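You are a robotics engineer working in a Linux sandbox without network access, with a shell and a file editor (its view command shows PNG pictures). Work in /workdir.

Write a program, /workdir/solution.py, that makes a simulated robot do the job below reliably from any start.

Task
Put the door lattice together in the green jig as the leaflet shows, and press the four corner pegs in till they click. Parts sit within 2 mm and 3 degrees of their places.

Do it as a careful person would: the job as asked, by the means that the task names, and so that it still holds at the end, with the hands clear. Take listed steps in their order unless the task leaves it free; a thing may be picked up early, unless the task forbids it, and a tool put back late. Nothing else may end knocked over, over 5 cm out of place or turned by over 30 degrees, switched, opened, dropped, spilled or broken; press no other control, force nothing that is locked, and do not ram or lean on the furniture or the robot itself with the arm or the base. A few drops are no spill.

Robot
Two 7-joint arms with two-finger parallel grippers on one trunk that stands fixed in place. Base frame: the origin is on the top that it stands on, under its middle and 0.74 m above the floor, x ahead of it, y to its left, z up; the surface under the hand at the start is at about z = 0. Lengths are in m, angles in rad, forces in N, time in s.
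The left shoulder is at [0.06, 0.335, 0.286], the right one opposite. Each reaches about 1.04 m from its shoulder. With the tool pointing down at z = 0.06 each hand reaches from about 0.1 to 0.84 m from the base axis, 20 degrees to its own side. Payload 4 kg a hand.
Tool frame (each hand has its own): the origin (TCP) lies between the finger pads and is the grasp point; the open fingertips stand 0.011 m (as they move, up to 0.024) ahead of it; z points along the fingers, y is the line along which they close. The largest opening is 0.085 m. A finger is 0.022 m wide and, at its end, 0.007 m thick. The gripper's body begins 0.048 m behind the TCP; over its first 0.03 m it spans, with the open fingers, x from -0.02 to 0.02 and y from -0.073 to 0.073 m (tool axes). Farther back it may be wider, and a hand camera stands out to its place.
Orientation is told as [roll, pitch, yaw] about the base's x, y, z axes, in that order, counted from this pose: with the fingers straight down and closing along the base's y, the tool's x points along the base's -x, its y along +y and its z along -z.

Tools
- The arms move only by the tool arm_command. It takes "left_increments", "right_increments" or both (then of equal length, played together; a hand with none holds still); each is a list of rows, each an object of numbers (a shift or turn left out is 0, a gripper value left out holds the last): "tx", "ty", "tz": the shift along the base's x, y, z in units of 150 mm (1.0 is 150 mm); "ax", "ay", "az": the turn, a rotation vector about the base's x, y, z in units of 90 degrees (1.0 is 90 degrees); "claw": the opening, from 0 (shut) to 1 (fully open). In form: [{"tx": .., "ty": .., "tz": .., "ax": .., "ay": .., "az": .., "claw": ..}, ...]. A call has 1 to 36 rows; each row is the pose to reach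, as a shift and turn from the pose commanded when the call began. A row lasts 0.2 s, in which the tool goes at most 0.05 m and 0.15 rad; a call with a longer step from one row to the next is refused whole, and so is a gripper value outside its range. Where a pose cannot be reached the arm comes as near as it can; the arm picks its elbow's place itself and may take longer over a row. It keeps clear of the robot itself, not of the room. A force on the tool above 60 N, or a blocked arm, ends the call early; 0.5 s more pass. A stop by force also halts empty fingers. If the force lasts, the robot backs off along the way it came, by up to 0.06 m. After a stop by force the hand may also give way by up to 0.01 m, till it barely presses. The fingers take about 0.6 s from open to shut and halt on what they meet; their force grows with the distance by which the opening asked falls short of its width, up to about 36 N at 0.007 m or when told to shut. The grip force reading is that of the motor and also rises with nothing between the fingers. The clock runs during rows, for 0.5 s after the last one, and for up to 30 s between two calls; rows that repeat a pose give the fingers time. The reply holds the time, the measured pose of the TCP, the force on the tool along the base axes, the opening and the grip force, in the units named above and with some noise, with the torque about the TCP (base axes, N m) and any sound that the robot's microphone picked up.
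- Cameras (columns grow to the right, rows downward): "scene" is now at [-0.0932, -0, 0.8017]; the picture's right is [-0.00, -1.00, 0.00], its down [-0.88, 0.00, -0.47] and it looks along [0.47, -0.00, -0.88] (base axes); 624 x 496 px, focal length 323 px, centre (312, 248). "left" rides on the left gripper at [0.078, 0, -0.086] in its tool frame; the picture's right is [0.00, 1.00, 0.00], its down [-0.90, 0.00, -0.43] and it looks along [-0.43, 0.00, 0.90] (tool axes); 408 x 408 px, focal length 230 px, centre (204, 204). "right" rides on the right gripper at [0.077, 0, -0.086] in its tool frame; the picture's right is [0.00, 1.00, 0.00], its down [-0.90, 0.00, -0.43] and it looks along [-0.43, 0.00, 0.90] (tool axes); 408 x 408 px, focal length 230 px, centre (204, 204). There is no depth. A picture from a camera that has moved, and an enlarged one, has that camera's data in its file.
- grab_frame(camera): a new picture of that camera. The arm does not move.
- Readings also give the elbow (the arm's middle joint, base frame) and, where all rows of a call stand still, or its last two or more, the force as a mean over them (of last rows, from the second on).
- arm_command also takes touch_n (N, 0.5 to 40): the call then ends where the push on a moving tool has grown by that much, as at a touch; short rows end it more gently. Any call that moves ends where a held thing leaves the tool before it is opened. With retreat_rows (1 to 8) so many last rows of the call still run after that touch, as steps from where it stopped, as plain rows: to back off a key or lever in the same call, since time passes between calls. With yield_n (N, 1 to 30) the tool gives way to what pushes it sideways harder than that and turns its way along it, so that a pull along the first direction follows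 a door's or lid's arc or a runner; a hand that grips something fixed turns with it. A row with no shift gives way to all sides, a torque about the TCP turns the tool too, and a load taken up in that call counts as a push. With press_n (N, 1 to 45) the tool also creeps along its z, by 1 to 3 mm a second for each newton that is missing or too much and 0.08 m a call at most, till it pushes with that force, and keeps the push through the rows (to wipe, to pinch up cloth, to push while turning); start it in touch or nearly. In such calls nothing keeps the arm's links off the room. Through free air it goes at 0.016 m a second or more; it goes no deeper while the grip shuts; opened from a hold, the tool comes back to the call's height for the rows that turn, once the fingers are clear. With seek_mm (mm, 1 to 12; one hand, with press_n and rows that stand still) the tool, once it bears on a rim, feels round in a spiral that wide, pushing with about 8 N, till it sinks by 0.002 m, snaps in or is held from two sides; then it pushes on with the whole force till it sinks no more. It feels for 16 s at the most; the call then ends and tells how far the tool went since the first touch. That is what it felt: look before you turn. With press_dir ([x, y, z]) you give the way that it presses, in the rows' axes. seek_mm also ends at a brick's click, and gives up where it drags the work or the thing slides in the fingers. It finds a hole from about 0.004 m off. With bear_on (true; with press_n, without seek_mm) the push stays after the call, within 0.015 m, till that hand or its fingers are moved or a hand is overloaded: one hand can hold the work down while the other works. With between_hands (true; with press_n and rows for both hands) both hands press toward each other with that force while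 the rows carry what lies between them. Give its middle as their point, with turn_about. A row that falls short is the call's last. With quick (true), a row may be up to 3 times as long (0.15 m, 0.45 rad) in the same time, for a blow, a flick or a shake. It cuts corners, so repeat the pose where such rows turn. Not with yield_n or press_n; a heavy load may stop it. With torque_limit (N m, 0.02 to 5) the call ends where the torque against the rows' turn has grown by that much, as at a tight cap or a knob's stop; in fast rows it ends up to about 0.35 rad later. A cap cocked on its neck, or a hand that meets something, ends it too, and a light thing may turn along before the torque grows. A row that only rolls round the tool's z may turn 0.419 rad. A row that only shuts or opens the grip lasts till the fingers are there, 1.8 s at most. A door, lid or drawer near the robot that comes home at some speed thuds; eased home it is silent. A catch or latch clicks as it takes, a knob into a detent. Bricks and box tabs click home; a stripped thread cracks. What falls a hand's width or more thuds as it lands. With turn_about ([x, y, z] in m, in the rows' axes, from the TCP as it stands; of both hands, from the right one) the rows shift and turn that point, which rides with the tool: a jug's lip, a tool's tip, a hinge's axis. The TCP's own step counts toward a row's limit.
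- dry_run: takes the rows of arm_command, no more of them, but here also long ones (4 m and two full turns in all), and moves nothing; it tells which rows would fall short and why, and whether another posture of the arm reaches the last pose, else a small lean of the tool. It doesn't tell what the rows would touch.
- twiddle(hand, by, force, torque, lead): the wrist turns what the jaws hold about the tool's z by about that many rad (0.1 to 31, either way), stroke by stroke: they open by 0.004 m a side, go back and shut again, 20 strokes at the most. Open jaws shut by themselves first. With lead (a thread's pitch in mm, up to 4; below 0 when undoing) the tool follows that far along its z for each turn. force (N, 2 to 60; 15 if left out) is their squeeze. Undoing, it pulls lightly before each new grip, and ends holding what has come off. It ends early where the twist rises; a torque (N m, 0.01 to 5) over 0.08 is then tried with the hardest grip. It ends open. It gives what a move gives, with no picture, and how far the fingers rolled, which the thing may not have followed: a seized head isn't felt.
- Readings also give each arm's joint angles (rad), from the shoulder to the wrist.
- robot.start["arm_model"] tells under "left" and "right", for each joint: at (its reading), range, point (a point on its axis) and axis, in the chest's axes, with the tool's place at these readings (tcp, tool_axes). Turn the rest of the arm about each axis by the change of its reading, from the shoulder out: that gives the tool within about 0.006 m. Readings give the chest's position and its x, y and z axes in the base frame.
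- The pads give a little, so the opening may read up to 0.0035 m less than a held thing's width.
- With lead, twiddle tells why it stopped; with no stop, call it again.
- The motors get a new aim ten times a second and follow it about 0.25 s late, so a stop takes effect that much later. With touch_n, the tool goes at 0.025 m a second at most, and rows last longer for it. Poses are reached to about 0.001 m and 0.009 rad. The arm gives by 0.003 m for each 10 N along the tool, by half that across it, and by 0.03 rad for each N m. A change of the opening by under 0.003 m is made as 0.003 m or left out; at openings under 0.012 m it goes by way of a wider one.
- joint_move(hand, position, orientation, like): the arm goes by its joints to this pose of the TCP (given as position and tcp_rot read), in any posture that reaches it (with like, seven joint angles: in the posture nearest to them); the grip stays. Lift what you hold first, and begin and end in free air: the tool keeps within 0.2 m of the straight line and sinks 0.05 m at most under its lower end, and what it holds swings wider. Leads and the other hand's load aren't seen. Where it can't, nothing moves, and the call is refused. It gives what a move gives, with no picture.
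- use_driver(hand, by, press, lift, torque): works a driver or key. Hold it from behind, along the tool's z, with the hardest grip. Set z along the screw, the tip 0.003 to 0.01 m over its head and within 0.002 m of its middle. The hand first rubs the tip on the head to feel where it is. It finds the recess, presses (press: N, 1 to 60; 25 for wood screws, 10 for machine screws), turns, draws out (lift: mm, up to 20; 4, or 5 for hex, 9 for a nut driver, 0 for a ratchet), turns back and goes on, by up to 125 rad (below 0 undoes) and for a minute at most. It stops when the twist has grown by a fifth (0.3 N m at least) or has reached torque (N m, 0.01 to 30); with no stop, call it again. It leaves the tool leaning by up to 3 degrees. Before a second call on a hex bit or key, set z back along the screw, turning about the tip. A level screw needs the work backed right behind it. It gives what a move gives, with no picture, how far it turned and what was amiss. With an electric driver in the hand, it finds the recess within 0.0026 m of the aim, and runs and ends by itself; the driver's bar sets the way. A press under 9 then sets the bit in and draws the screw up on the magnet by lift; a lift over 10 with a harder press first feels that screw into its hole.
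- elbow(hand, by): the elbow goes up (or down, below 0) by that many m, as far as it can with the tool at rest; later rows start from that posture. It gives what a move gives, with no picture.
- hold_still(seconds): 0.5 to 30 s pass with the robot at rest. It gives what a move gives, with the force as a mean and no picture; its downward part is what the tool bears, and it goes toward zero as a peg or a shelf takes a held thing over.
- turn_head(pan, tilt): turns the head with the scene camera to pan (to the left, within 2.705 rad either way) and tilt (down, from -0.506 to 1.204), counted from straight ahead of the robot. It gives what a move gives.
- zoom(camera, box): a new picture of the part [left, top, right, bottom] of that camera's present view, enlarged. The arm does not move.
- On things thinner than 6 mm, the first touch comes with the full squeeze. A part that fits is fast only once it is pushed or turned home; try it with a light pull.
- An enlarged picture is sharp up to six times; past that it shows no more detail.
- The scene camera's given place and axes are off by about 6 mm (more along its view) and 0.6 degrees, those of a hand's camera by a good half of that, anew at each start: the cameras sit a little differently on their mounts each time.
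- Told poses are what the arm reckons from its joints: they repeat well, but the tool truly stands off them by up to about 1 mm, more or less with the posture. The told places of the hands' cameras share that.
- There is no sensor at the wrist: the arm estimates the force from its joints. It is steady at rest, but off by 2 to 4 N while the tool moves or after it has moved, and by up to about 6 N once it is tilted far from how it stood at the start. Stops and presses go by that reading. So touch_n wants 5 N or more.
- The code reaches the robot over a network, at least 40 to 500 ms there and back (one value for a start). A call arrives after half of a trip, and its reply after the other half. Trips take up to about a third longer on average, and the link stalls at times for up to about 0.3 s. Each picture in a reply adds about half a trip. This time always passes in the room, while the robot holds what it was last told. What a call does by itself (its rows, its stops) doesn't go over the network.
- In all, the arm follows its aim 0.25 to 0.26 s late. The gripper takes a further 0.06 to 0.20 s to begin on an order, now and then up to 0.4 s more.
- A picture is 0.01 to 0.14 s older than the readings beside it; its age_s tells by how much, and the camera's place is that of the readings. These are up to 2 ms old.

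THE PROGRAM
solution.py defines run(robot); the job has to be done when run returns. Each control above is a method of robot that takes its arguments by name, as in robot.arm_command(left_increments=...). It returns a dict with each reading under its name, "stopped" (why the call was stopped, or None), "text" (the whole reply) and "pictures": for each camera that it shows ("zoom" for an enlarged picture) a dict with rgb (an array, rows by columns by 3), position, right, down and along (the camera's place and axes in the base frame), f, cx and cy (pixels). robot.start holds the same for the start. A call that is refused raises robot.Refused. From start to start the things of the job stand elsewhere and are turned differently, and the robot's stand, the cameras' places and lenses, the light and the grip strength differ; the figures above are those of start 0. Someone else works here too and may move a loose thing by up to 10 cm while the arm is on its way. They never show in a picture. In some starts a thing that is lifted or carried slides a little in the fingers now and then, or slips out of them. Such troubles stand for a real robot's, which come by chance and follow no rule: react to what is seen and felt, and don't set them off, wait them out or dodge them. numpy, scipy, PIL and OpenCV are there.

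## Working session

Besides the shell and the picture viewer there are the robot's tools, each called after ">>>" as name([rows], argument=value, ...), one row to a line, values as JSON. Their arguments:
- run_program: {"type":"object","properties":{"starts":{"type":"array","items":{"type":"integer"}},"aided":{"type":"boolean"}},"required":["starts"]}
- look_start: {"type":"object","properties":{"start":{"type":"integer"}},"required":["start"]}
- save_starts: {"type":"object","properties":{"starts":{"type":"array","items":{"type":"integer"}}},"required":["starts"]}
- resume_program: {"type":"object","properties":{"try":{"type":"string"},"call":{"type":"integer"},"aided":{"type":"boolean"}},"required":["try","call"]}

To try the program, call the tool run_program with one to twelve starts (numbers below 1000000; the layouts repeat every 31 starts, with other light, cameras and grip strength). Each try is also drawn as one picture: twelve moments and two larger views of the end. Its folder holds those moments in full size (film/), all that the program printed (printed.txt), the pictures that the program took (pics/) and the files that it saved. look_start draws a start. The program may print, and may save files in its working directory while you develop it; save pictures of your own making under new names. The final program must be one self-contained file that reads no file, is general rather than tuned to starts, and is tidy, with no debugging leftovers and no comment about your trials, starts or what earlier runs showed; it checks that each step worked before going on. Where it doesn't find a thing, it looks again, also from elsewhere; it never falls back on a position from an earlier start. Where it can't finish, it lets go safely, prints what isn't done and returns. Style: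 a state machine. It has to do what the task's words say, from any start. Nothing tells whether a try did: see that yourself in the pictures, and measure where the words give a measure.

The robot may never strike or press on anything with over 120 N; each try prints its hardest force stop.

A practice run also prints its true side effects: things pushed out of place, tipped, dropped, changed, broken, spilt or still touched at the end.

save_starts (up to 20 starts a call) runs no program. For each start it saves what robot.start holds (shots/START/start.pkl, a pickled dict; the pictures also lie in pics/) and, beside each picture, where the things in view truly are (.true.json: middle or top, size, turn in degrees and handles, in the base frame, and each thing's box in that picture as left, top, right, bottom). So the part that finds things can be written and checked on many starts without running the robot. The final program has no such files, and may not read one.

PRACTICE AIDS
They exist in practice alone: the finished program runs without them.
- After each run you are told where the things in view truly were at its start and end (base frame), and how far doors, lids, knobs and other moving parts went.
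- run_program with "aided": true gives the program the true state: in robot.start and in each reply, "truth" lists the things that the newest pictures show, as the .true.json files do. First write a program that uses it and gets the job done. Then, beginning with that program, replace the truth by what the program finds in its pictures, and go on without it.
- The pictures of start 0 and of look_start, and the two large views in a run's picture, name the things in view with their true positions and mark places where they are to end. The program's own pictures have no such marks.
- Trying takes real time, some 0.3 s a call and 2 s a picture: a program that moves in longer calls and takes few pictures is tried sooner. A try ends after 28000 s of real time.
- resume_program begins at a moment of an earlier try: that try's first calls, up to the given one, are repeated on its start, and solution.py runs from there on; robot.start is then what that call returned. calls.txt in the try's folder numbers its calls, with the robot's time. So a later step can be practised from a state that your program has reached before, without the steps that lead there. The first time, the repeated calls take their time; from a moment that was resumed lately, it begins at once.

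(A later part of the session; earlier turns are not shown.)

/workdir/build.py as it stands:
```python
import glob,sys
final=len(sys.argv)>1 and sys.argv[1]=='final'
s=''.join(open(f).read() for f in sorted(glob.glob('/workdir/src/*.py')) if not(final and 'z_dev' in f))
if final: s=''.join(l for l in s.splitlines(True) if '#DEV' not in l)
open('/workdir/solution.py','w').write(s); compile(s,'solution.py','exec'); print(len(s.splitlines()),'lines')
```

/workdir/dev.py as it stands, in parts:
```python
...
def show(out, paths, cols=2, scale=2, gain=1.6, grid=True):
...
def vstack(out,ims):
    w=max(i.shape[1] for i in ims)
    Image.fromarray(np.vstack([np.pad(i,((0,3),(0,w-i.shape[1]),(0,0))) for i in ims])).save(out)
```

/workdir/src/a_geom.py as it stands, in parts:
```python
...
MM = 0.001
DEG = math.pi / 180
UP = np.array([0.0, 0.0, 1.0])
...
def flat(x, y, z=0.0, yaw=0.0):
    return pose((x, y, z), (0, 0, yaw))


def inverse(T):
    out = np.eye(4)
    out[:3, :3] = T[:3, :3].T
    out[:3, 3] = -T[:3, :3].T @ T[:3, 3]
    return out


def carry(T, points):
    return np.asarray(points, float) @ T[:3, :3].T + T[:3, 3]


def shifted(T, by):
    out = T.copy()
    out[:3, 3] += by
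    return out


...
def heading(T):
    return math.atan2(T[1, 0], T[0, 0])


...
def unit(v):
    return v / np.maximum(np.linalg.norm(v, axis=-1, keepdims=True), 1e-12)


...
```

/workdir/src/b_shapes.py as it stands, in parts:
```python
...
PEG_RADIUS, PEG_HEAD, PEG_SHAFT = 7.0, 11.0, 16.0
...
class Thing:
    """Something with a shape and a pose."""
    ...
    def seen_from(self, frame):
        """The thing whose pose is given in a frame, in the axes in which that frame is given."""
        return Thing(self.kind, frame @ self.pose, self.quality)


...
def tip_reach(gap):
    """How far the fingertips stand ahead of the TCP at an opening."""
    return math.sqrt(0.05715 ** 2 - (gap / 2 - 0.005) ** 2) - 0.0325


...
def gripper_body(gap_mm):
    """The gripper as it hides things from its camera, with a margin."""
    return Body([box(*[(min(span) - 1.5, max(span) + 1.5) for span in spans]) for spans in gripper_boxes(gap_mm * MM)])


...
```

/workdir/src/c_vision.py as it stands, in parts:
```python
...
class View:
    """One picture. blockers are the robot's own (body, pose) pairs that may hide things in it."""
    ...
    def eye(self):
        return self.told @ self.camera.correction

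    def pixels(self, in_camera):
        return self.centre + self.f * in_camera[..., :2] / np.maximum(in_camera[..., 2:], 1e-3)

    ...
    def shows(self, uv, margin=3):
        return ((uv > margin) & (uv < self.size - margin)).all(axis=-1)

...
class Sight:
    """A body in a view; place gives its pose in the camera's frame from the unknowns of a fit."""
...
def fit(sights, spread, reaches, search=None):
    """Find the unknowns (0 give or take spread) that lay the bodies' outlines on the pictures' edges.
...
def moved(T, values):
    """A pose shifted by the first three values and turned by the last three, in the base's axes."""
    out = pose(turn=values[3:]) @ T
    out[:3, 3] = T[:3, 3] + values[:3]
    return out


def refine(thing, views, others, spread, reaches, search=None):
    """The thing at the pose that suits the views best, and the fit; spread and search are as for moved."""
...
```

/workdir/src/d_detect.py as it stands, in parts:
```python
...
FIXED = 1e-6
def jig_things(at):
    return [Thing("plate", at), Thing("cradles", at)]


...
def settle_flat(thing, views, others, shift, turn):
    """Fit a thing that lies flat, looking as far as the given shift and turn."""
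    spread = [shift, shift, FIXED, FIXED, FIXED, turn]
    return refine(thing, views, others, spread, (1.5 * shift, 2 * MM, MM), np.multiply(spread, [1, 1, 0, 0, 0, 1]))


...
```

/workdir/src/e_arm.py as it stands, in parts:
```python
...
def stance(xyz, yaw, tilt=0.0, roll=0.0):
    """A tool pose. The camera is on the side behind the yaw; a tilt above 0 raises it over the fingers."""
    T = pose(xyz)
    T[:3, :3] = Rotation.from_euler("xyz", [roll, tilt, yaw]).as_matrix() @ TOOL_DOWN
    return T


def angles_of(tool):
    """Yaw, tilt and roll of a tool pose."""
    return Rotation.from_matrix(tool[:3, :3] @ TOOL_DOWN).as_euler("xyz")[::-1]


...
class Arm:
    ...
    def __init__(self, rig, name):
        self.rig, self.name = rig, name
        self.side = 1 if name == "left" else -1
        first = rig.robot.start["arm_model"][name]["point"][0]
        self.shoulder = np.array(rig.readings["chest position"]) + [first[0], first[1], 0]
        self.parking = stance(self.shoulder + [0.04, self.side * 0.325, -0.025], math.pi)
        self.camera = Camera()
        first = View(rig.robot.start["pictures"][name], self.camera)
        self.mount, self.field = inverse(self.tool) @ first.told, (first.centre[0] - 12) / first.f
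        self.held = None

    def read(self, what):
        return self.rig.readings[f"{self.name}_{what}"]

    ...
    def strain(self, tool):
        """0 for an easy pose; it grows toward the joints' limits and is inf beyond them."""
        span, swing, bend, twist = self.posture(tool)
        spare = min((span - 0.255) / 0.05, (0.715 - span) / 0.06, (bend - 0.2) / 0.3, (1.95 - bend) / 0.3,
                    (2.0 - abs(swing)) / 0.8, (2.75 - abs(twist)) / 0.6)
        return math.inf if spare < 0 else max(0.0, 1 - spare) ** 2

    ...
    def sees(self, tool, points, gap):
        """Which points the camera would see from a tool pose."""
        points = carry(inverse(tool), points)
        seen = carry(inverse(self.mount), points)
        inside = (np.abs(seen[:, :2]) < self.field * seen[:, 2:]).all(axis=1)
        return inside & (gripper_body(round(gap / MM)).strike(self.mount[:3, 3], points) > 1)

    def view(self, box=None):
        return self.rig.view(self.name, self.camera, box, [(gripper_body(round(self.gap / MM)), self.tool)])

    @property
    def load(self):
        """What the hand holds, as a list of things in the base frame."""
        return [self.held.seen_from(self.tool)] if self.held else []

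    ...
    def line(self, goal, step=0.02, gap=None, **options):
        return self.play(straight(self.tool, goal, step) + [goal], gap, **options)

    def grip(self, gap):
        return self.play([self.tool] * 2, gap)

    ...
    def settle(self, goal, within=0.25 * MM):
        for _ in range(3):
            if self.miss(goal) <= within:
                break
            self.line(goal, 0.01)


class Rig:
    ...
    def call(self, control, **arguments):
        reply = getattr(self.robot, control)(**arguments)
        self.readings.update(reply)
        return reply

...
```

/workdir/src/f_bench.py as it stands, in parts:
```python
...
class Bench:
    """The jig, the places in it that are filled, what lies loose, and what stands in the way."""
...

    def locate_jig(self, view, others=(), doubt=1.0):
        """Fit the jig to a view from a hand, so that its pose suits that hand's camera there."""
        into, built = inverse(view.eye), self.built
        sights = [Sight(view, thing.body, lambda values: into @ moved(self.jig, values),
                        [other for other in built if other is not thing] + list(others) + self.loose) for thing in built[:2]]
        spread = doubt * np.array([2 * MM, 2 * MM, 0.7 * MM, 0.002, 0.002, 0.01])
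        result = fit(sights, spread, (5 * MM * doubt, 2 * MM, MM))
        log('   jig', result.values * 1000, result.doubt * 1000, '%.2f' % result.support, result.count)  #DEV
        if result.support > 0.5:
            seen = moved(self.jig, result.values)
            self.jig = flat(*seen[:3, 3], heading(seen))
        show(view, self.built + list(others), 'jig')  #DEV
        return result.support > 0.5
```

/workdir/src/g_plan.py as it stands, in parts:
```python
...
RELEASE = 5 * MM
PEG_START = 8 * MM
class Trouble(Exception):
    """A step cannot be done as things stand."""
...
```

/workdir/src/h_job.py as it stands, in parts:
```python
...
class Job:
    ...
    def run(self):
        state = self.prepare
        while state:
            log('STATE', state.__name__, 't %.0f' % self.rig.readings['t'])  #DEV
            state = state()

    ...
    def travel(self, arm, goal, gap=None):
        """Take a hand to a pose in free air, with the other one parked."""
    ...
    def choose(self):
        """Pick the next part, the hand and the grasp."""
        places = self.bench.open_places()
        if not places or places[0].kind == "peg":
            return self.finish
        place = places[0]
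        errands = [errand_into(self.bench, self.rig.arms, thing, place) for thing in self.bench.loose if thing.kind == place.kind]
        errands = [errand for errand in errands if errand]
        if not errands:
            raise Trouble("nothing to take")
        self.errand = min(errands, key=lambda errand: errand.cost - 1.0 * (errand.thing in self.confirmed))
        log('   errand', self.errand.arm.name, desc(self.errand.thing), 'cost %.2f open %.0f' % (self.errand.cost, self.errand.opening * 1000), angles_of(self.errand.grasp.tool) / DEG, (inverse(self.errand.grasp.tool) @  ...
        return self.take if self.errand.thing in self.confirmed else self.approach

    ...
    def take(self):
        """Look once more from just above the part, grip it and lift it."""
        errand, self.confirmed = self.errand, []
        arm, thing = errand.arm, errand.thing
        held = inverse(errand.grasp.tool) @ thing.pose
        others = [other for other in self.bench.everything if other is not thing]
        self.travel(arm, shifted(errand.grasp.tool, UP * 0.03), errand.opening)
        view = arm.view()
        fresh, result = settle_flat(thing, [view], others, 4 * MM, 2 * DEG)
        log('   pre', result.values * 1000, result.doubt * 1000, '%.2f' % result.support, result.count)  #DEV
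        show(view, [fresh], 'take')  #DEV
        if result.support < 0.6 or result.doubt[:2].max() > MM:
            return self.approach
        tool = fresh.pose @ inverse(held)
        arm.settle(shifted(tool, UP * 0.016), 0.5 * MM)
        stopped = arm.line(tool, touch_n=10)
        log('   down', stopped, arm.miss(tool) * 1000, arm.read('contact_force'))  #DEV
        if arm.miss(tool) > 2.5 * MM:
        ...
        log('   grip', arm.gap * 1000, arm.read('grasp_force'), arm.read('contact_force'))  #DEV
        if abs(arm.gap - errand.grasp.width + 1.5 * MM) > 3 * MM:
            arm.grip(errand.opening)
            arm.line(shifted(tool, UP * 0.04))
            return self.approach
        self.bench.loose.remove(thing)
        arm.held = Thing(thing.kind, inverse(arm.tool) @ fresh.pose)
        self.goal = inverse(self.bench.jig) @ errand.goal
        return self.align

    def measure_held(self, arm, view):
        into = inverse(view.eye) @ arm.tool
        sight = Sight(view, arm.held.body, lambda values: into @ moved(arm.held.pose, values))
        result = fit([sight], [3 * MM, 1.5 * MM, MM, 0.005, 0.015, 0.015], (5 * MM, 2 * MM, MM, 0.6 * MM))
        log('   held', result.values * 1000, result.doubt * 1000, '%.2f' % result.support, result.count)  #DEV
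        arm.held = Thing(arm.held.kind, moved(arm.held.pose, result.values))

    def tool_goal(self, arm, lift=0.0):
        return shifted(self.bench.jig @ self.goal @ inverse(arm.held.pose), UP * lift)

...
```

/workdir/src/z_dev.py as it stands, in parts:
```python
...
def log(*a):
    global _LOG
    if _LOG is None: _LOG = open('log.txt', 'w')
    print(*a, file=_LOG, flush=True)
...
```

View /workdir/runs/008_start1/film.png

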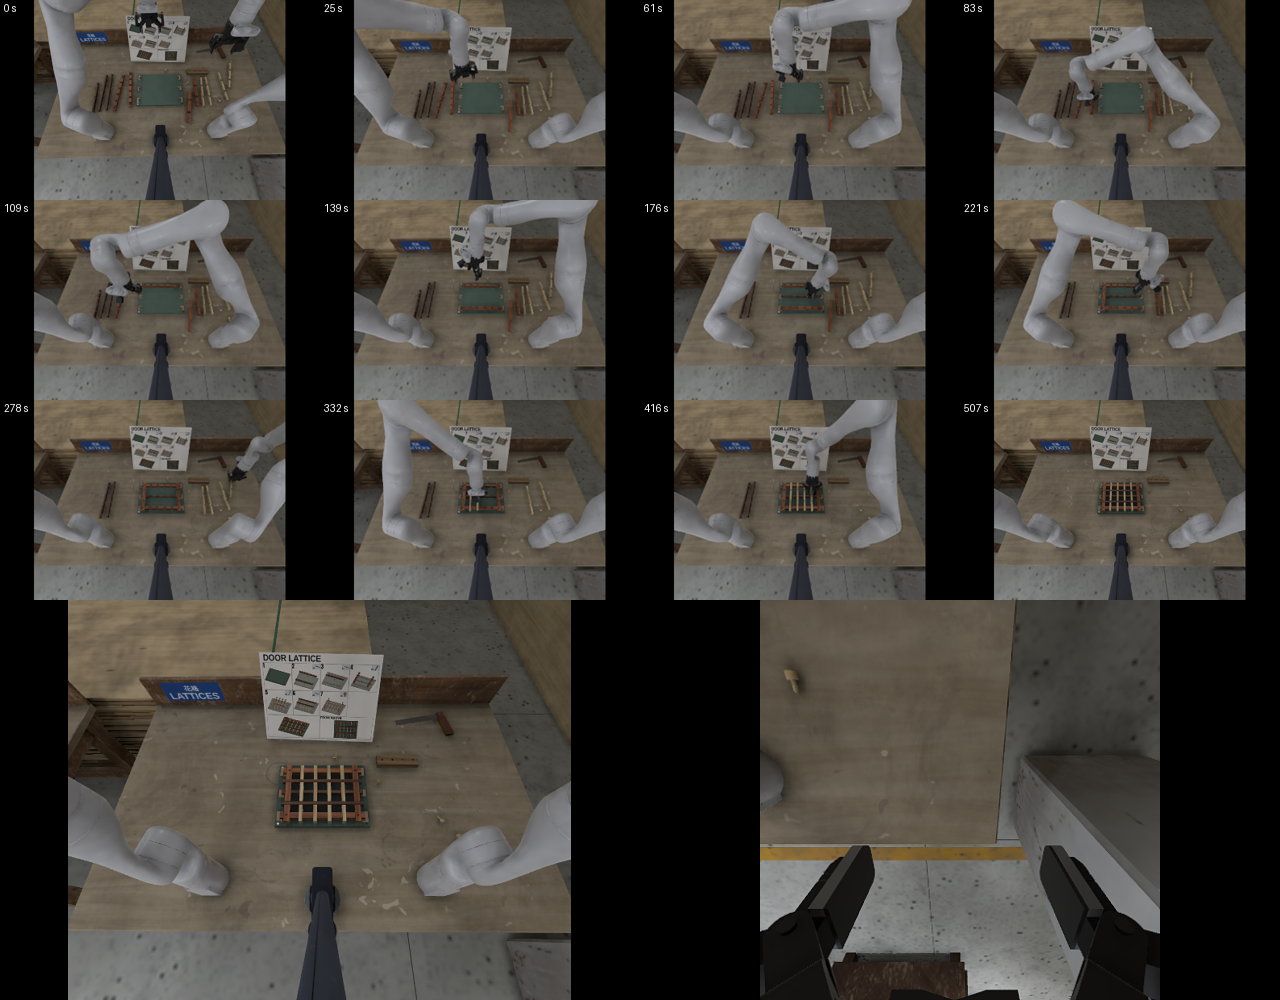

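```bash
cd /workdir && grep -E "errand|seat|check|held|grip|down|call" runs/008_start1/log.txt | grep -v STATE | cut -c1-200 | tail -n +38; ls runs/008_start1/pics/*.png | tail -8; python3 -c "
from dev import *
import glob
F=sorted(glob.glob('runs/008_start1/pics/*.png'))
show('pics/a.png',F[-6:],3,1.3,grid=False)"
```

```text
   held [-0.11 -0.09 -0.02 -0.21  1.02  2.33] [0.09 0.3  0.74 4.96 7.55 3.73] 1.00 108
   seat None [ 0.1  -0.44 -0.39] [0.5, 2.8, 5.8] [-0.37, 0.36, -0.02]
   check [-0.34 -0.65  0.    0.   -0.   -5.23] [0.25 0.11 0.   0.   0.   1.81] 0.97 124
   errand right paleU(453,-515,9 q0.98) cost 0.17 open 24 [164.65   0.     0.  ] [-24.     0.    20.64]
   errand right paleU(454,-513,9 q0.93) cost 0.17 open 24 [164.69   0.     0.  ] [-24.     0.    20.64]
   down None 0.7764032170084517 [0.5, -1.8, 0.8]
   grip 12.0 26.5 [2.9, -2.0, 0.0]
   held [ 0.15  0.47 -0.81  0.04 13.89  5.89] [ 0.13  0.2   0.81  4.96 10.41  2.39] 1.00 100
   held [-0.16  0.07 -0.35 -0.08  4.37  0.04] [ 0.12  0.19  0.81  4.94 10.42  2.35] 1.00 100
   seat None [0.47 0.66 0.85] [0.4, -1.6, 4.8] [0.04, 0.11, -0.1]
   check [ 0.67  0.15  0.   -0.    0.   -0.36] [0.28 0.12 0.   0.   0.   1.95] 0.94 108
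   errand left paleU(324,-292,9 q0.94) cost 0.23 open 24 [-4.25  0.    0.  ] [-24.     0.    20.64]
   errand left paleU(325,-293,9 q0.98) cost 0.24 open 24 [-4.12  0.    0.  ] [-24.     0.    20.64]
   down None 0.8160816077813591 [-0.8, 2.5, 1.7]
   grip 12.0 26.9 [-0.7, 2.5, 2.0]
   held [ 0.27 -0.78 -0.82 -0.08 13.    0.35] [ 0.15  0.2   0.83  4.95 10.83  2.46] 1.00 93
   held [-0.13 -0.15 -0.43 -0.06  5.78  0.01] [ 0.15  0.2   0.82  4.94 10.79  2.47] 1.00 95
   seat None [0.42 0.1  1.19] [-2.2, 3.5, 9.6] [-0.49, 0.04, -0.17]
   check [ 0.38  0.23  0.    0.   -0.   -3.54] [0.28 0.1  0.   0.   0.   1.66] 0.98 109
   errand right paleU(362,-443,9 q0.92) cost 0.42 open 24 [-175.95    0.      0.  ] [-24.     0.    20.64]
   errand right paleU(365,-445,9 q0.93) cost 0.40 open 24 [-175.8    0.     0. ] [-24.    -0.    20.64]
   down None 0.5828452182230937 [1.8, -1.4, -0.5]
   grip 12.0 26.9 [1.9, -1.5, -0.5]
   held [-0.09  0.77 -0.81  0.07 11.88  5.09] [ 0.13  0.19  0.81  4.95 10.33  2.26] 1.00 101
   held [-0.    0.05 -0.46 -0.03  5.08  0.09] [ 0.13  0.19  0.81  4.95 10.3   2.31] 1.00 102
   seat None [0.41 0.27 0.98] [-0.7, -4.1, 6.1] [0.63, 0.37, 0.1]
   check [ 0.27  0.21  0.   -0.    0.    3.08] [0.3  0.11 0.   0.   0.   1.76] 0.96 108
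   errand right paleU(327,-334,9 q1.00) cost 0.64 open 24 [-179.89  -15.      0.  ] [-22.41   0.    29.45]
   errand right paleU(328,-335,9 q0.93) cost 0.64 open 24 [-179.82  -15.      0.  ] [-22.41   0.    29.45]
   down None 0.7265662999568888 [1.3, 0.4, -0.7]
   grip 12.0 27.3 [1.3, 0.3, -0.7]
   held [ 0.3   0.55 -0.76 -0.37 15.51 10.45] [0.2  0.16 0.72 4.48 9.   2.05] 0.99 130
   held [-0.13  0.14 -0.28 -0.17  1.86  1.66] [0.2  0.17 0.72 4.52 8.96 2.08] 0.98 130
   seat None [-0.05  0.55  0.28] [-0.4, -3.1, 6.3] [0.17, 0.17, 0.11]
   check [-0.47  0.75  0.    0.    0.   -1.02] [0.29 0.1  0.   0.   0.   1.66] 0.94 112
   errand left darkD(344,349,9 q1.00) cost 0.84 open 24 [179.65   0.     0.  ] [-48.     0.    20.64]
   errand left darkD(342,350,9 q0.94) cost 0.86 open 24 [179.88   0.     0.  ] [-48.     0.    20.64]
   down None 0.7988989654566729 [0.6, 0.9, 1.4]
   grip 12.0 26.6 [0.4, 1.1, 1.6]
   held [ 0.16 -0.4  -0.09 -0.03  3.16 -7.08] [ 0.16  0.46  0.92  5.   12.05  4.48] 1.00 33
   held [-0.18  0.14 -0.35  0.01  8.01  3.82] [ 0.15  0.47  0.93  5.   12.16  4.48] 0.94 33
   seat None [ 0.19 -0.02  0.51] [-0.3, 1.8, 6.3] [-0.34, 0.22, -0.1]
   check [ 0.63 -0.07  0.    0.    0.   -1.76] [0.19 0.39 0.   0.   0.   2.51] 0.92 73
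   errand left darkD(334,394,9 q0.98) cost 0.87 open 24 [177.95   0.     0.  ] [-48.     0.    20.64]
   errand left darkD(334,394,9 q0.99) cost 0.87 open 24 [177.99   0.     0.  ] [-48.    -0.    20.64]
   down None 0.9152088575529117 [0.4, 1.3, 0.2]
   grip 12.0 26.6 [0.6, 0.8, 0.8]
   held [-0.25  0.57 -0.1   0.04  3.33 -6.43] [ 0.15  0.47  0.92  5.   12.17  4.62] 1.00 33
   held [ 0.19  0.15 -0.19  0.01  5.25 -0.46] [ 0.15  0.44  0.92  5.   12.13  4.28] 0.94 33
   seat None [-0.21 -0.55  0.25] [0.1, 4.8, 8.4] [-0.72, 0.2, -0.04]
   check [-0.42 -0.49  0.    0.    0.   -3.74] [0.2  0.39 0.   0.   0.   2.61] 0.83 70
runs/008_start1/pics/301_left.png
runs/008_start1/pics/306_left.png
runs/008_start1/pics/315_left.png
runs/008_start1/pics/317_left.png
runs/008_start1/pics/319_left.png
runs/008_start1/pics/326_left.png
runs/008_start1/pics/332_left.png
runs/008_start1/pics/340_left.png
```

View /workdir/pics/a.png

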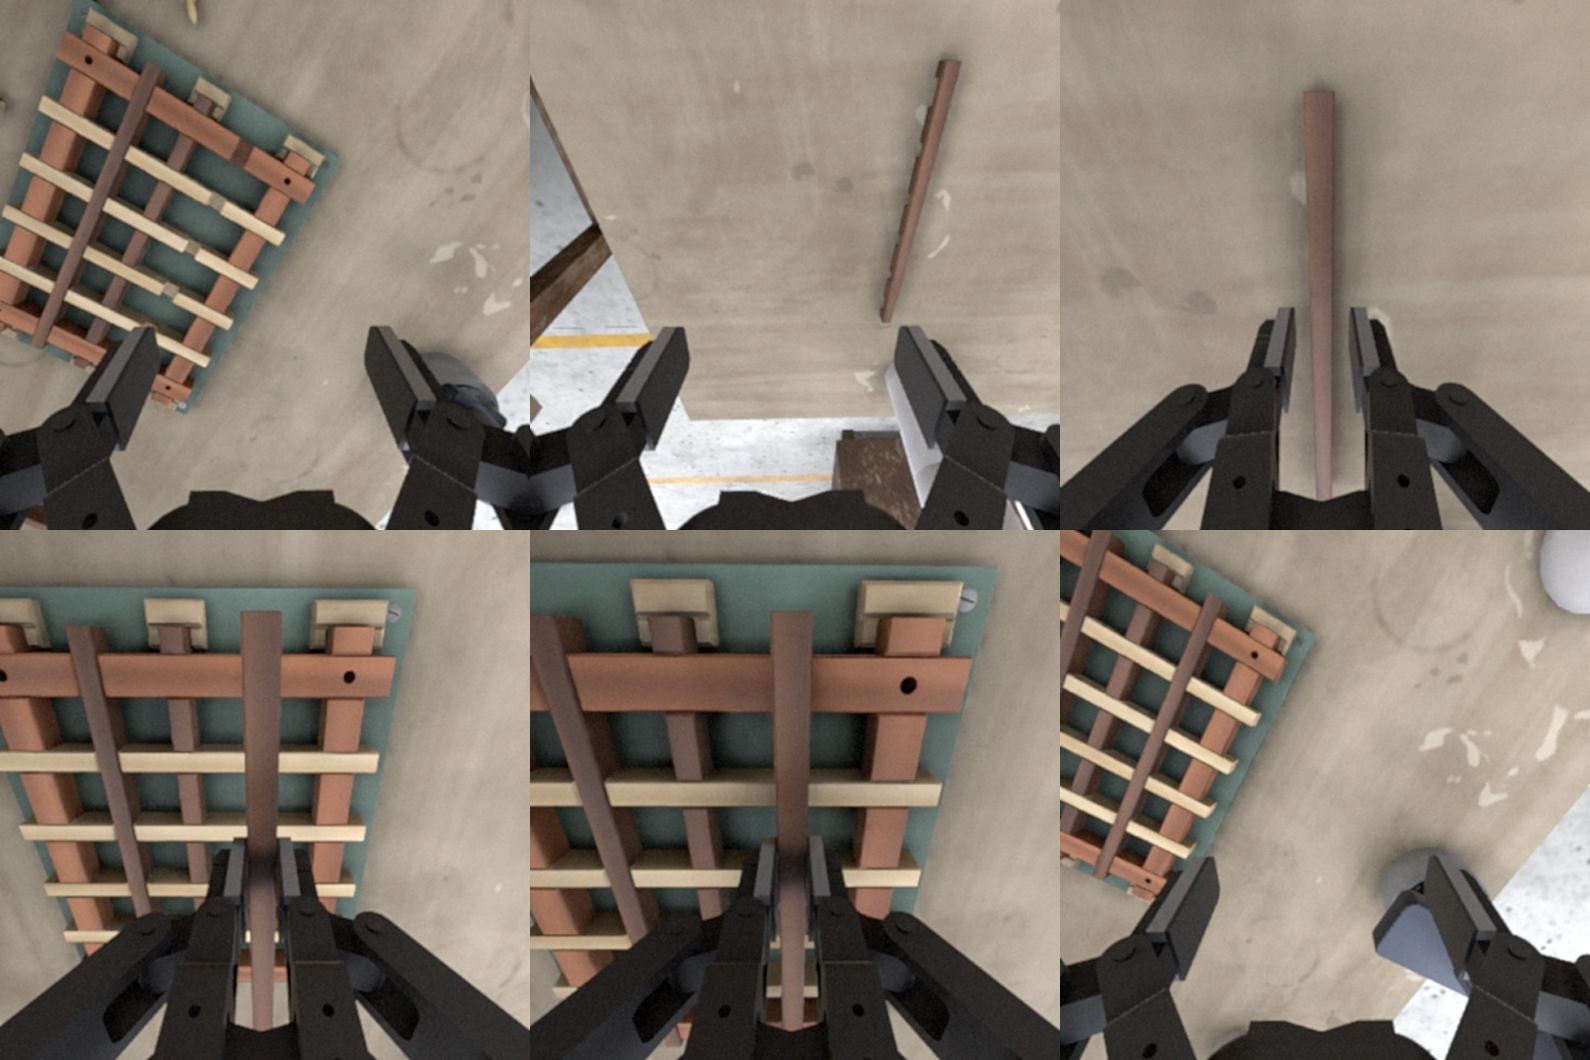

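```bash
cd /workdir && python3 - <<'E'
p='src/f_bench.py'; s=open(p).read()
a=s.index('    def locate_jig')
s=s[:a]+'''    def locate_jig(self, view, others=(), doubt=1.0, mark=None):
        """Fit the jig, or a part in it as a mark, to a view from a hand, so that its pose suits that camera there."""
        into, parts = inverse(view.eye), jig_things(np.eye(4)) + self.filled

        def sight(part):
            rest = [other.seen_from(self.jig) for other in parts if other is not part] + self.loose + list(others)
            return Sight(view, part.body, lambda values: into @ moved(self.jig, values) @ part.pose, rest)

        spread = doubt * np.array([2 * MM, 2 * MM, 0.7 * MM, 0.002, 0.002, 0.01])
        result = fit([sight(part) for part in ([mark] if mark else parts[:2])], spread, (5 * MM * doubt, 2 * MM, MM))
        log('   jig', result.values * 1000, result.doubt * 1000, '%.2f' % result.support, result.count)  #DEV
        if result.support > 0.5:
            seen = moved(self.jig, result.values)
            self.jig = flat(*seen[:3, 3], heading(seen))
        show(view, self.built + list(others), 'jig')  #DEV
        return result.support > 0.5

    def stile_under(self, place):
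        return min((part for part in self.filled if part.kind == "stile"), key=lambda part: abs(part.middle[0] - place.middle[0]))
'''
open(p,'w').write(s)
p='src/e_arm.py'; s=open(p).read()
s=s.replace('''    def view(self, box=None):
        return self.rig.view(self.name, self.camera, box, [(gripper_body(round(self.gap / MM)), self.tool)])
''','''    def view(self, points=None):
        """A picture from the hand; with points, one that is enlarged round them."""
        box = None
        if points is not None:
            size = self.lens.size[0]
            uv = self.lens.pixels(carry(inverse(self.tool @ self.mount @ self.camera.correction), points))
            half = np.clip(np.ptp(uv, axis=0).max() / 2 + 30, size / 6, size / 2)
            middle = np.clip((uv.min(axis=0) + uv.max(axis=0)) / 2, half, size - half)
            box = [*(middle - half), *(middle + half)]
        return self.rig.view(self.name, self.camera, box, [(gripper_body(round(self.gap / MM)), self.tool)])
''').replace('''        first = View(rig.robot.start["pictures"][name], self.camera)
        self.mount, self.field = inverse(self.tool) @ first.told, (first.centre[0] - 12) / first.f
''','''        self.lens = View(rig.robot.start["pictures"][name], self.camera)
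        self.mount = inverse(self.tool) @ self.lens.told
''').replace('''        inside = (np.abs(seen[:, :2]) < self.field * seen[:, 2:]).all(axis=1)
''','''        inside = self.lens.shows(self.lens.pixels(seen), 12)
''').replace("seen = carry(inverse(self.mount), points)","seen = carry(inverse(self.mount @ self.camera.correction), points)")
open(p,'w').write(s)
p='src/h_job.py'; s=open(p).read()
s=s.replace('''        if not places or places[0].kind == "peg":
            return self.finish
''','''        save_state(self)  #DEV
        if not places:
            return self.finish
''').replace('''        if not errands:
            raise Trouble("nothing to take")
''','''        if not errands:
            log('nothing to take')  #DEV
            return self.finish
''').replace('''        state = self.prepare
''','''        state = self.prepare
        state = load_state(self) or state  #DEV
''').replace('''        view = arm.view()
        fresh, result = settle_flat(thing, [view], others, 4 * MM, 2 * DEG)
''','''        view = arm.view(thing.corners)
        fresh, result = settle_flat(thing, [view], others, 4 * MM, (15 if thing.kind == "peg" else 2) * DEG)
''').replace('''        return self.align

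    def measure_held''','''        return self.aim_peg if thing.kind == "peg" else self.align

    def aim_peg(self):
        """Turn the peg upright and bring its tip over the hole."""
        arm, place = self.errand.arm, self.errand.place
        tool = self.tool_goal(arm, 0.025)
        self.travel(arm, shifted(tool, -0.025 * unit(tool[:3, 2] * [1, 1, 0])))
        view = arm.view(np.vstack([arm.load[0].corners, place.seen_from(self.bench.jig).corners]))
        self.measure_held(arm, view)
        self.bench.locate_jig(view, arm.load, mark=self.bench.stile_under(place))
        arm.line(self.tool_goal(arm, 0.02))
        arm.settle(self.tool_goal(arm, PEG_START + 3 * MM))
        arm.view(np.vstack([arm.load[0].corners, place.seen_from(self.bench.jig).corners]))  #DEV
        goal = self.tool_goal(arm)
        stopped = arm.line(goal, 0.003, touch_n=6)
        log('   insert', stopped, (arm.tool[:3, 3] - goal[:3, 3]) * 1000, arm.read('contact_force'), arm.read('wrist_torque'))  #DEV
        arm.view(np.vstack([arm.load[0].corners, place.seen_from(self.bench.jig).corners]))  #DEV
        arm.grip(self.errand.grasp.width + RELEASE)
        arm.view(np.vstack([arm.load[0].corners, place.seen_from(self.bench.jig).corners]))  #DEV
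        arm.held = None
        arm.line(shifted(arm.tool, UP * 0.04))
        return self.press

    def peg_height(self, arm, place):
        view = arm.view(place.seen_from(self.bench.jig).corners)
        self.bench.locate_jig(view, [place.seen_from(self.bench.jig)], mark=self.bench.stile_under(place))
        peg = Thing("peg", shifted(self.bench.jig @ place.pose, UP * 5 * MM))
        fresh, result = refine(peg, [view], self.bench.built, [0.4 * MM, 0.4 * MM, 6 * MM, 0.03, 0.03, FIXED], (6 * MM, 2 * MM, MM), [0, 0, 8 * MM, 0, 0, 0])
        log('   peg', result.values * 1000 + [0, 0, 5, 0, 0, 0], result.doubt * 1000, '%.2f' % result.support, result.count)  #DEV
        show(view, [fresh], 'peg')  #DEV

    def press(self):
        """Press the peg home with the shut fingertips."""
        arm, place = self.errand.arm, self.errand.place

        def on_head(yaw, lift):
            return stance(carry(self.bench.jig @ place.pose, (0, 0, PEG_HEAD * MM + tip_reach(0) + lift)), yaw)

        yaw = angles_of(arm.tool)[0]
        yaw += min((0, 30, -30, 60, -60, 90, -90), key=lambda turn: arm.strain(on_head(yaw + turn * DEG, 0)) + abs(turn) / 200) * DEG
        self.travel(arm, on_head(yaw, 0.04), 0.0)
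        self.peg_height(arm, place)
        arm.settle(on_head(yaw, 0.016), 0.5 * MM)
        for force in (5, 10, 20, 35):
            stopped = arm.line(on_head(yaw, -0.012), 0.004, touch_n=force)
            log('   press', force, stopped, (arm.tool[:3, 3] - on_head(yaw, 0)[:3, 3]) * 1000, arm.read('contact_force'))  #DEV
            arm.line(shifted(arm.tool, UP * 0.004))
        arm.line(on_head(yaw, 0.04))
        self.peg_height(arm, place)
        self.bench.filled.append(place)
        return self.choose

    def measure_held''').replace('''        result = fit([sight], [3 * MM, 1.5 * MM, MM, 0.005, 0.015, 0.015], (5 * MM, 2 * MM, MM, 0.6 * MM))
''','''        spread = [MM, 1.5 * MM, MM, 0.01, 0.04, 0.01] if arm.held.kind == "peg" else [3 * MM, 1.5 * MM, 0.3 * MM, 0.005, 0.004, 0.015]
        result = fit([sight], spread, (5 * MM, 2 * MM, MM, 0.6 * MM))
''')
open(p,'w').write(s)
E
cat >> src/z_dev.py <<'E'
RESUME = None
def save_state(job):
    b = job.bench; allp = [p for s in b.steps for p in s]
    pickle.dump(dict(jig=b.jig, walls=[(t.kind, t.pose) for t in b.walls], loose=[(t.kind, t.pose) for t in b.loose], filled=[allp.index(p) for p in b.filled],
        cams=[(c.correction, c.table_colour) for c in (job.rig.camera, job.rig.arms[0].camera, job.rig.arms[1].camera)], readings={k: v for k, v in job.rig.readings.items() if k != 'pictures'}),
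        open('state%d.pkl' % job.rig.robot._n, 'wb'))
    log('   saved', job.rig.robot._n)
def load_state(job):
    if not RESUME: return None
    d = pickle.load(open(RESUME, 'rb')); b = job.bench = Bench(d['jig'], [Thing(*t) for t in d['walls']])
    allp = [p for s in b.steps for p in s]; b.filled = [allp[i] for i in d['filled']]; b.loose = [Thing(*t) for t in d['loose']]
    for c, v in zip((job.rig.camera, job.rig.arms[0].camera, job.rig.arms[1].camera), d['cams']): c.correction, c.table_colour = v
    job.rig.call('hold_still', seconds=0.5)
    return job.survey
E
python3 build.py; head -20 runs/008_start1/calls.txt | cut -c1-150; tail -3 runs/008_start1/calls.txt | cut -c1-150
```

```text
1517 lines
1 6.2 s joint_move
2 15.6 s joint_move
3 16.8 s turn_head
4 17.0 s grab_frame
5 17.2 s zoom
6 17.5 s zoom
7 17.7 s zoom
8 18.0 s zoom
9 18.2 s zoom
10 18.5 s zoom
11 25.2 s arm_command
12 25.4 s grab_frame
13 29.9 s arm_command
14 30.1 s grab_frame
15 34.7 s arm_command
16 34.9 s grab_frame
17 37.2 s arm_command
18 37.4 s grab_frame
19 45.5 s arm_command
20 46.4 s arm_command
299 499.1 s arm_command
300 499.3 s grab_frame
301 506.6 s arm_command
```

>>> run_program(starts=[1,2,5,7], aided=true)

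```text
start 1: the program ran to its end; ended at 706 s after 421 calls; force stops 0; side effects: none; picture: runs/009_start1/film.png
truly, at the start (base frame, m): 
truly, at the end (base frame, m): long frame rail middle [0.438, 0.0, 0.021], turned -90.0 degrees; long frame rail middle [0.262, 0.0, 0.021], turned -90.0 degrees; long lattice bar middle [0.35, 0.0, 0.021], turned -90.0 degrees; long lattice bar middle [0.394, 0.0, 0.021], turned -90.0 degrees; long lattice bar middle [0.306, 0.0, 0.021], turned -90.0 degrees; short frame stile middle [0.35, 0.118, 0.021], turned -180.0 degrees; short frame stile middle [0.35, -0.118, 0.021], turned 0.0 degrees; short lattice bar middle [0.35, 0.024, 0.021], turned 0.0 degrees; short lattice bar middle [0.35, -0.072, 0.021], turned 0.0 degrees; short lattice bar middle [0.35, 0.072, 0.021], turned 0.0 degrees; short lattice bar middle [0.35, -0.024, 0.021], turned 0.0 degrees; corner peg middle [0.438, -0.118, 0.028], turned 90.0 degrees; corner peg middle [0.257, -0.395, 0.007], turned 38.0 degrees

start 2: the program crashed; ended at 497 s after 303 calls; force stops 0; side effects: lattice peg1 is still touched; picture: runs/009_start2/film.png
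truly, at the start (base frame, m): 
truly, at the end (base frame, m): 
Traceback (most recent call last):
  File "solution.py", line 1474, in run
    Job(robot).run()
    ~~~~~~~~~~~~~~^^
  File "solution.py", line 1246, in run
    state = state()
  File "solution.py", line 1373, in aim_peg
    self.travel(arm, shifted(tool, -0.025 * unit(tool[:3, 2] * [1, 1, 0])))
    ~~~~~~~~~~~^^^^^^^^^^^^^^^^^^^^^^^^^^^^^^^^^^^^^^^^^^^^^^^^^^^^^^^^^^^^
  File "solution.py", line 1268, in travel
    raise Trouble(f"the arm was held up: {stopped}")
<run_path>.Trouble: the arm was held up: None

start 5: the program ran to its end; ended at 652 s after 367 calls; force stops 0; side effects: none; picture: runs/009_start5/film.png
truly, at the start (base frame, m): 
truly, at the end (base frame, m): long frame rail middle [0.438, 0.05, 0.021], turned -90.0 degrees; long frame rail middle [0.262, 0.05, 0.021], turned -90.0 degrees; long lattice bar middle [0.35, 0.05, 0.021], turned -90.0 degrees; long lattice bar middle [0.306, 0.051, 0.021], turned -90.0 degrees; long lattice bar middle [0.394, 0.051, 0.021], turned -90.0 degrees; short frame stile middle [0.35, 0.169, 0.021], turned 0.0 degrees; short frame stile middle [0.35, -0.067, 0.021], turned 0.0 degrees; short lattice bar middle [0.35, 0.123, 0.021], turned 0.0 degrees; short lattice bar middle [0.35, 0.075, 0.021], turned 0.0 degrees; short lattice bar middle [0.35, 0.027, 0.021], turned 0.0 degrees; short lattice bar middle [0.35, -0.021, 0.021], turned 0.0 degrees; corner peg middle [0.262, 0.169, 0.028], turned -19.0 degrees

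start 7: the program crashed; ended at 502 s after 312 calls; force stops 0; side effects: lattice peg2 is still touched; picture: runs/009_start7/film.png
truly, at the start (base frame, m): 
truly, at the end (base frame, m): long frame rail middle [0.262, 0.05, 0.021], turned -90.0 degrees; long frame rail middle [0.438, 0.05, 0.021], turned -90.0 degrees; long lattice bar middle [0.35, 0.05, 0.021], turned -90.0 degrees; long lattice bar middle [0.306, 0.051, 0.021], turned -90.0 degrees; long lattice bar middle [0.394, 0.05, 0.021], turned -90.0 degrees; short frame stile middle [0.349, 0.169, 0.021], turned 0.0 degrees; short frame stile middle [0.35, -0.067, 0.021], turned 0.0 degrees; short lattice bar middle [0.35, 0.123, 0.021], turned 0.0 degrees; short lattice bar middle [0.35, 0.075, 0.021], turned 180.0 degrees; short lattice bar middle [0.35, 0.027, 0.021], turned 180.0 degrees; short lattice bar middle [0.35, -0.021, 0.021], turned 180.0 degrees; corner peg middle [0.458, -0.122, 0.007], turned 73.0 degrees; corner peg middle [0.423, -0.392, 0.007], turned -137.0 degrees; corner peg middle [0.423, 0.171, 0.062], turned 149.0 degrees; lattice leaflet middle [0.671, 0.031, 0.133], turned -95.0 degrees; peg block middle [0.49, -0.23, 0.011], turned -90.0 degrees
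Traceback (most recent call last):
  File "solution.py", line 1474, in run
    Job(robot).run()
    ~~~~~~~~~~~~~~^^
  File "solution.py", line 1246, in run
    state = state()
  File "solution.py", line 1373, in aim_peg
    self.travel(arm, shifted(tool, -0.025 * unit(tool[:3, 2] * [1, 1, 0])))
    ~~~~~~~~~~~^^^^^^^^^^^^^^^^^^^^^^^^^^^^^^^^^^^^^^^^^^^^^^^^^^^^^^^^^^^^
  File "solution.py", line 1268, in travel
    raise Trouble(f"the arm was held up: {stopped}")
<run_path>.Trouble: the arm was held up: None
```

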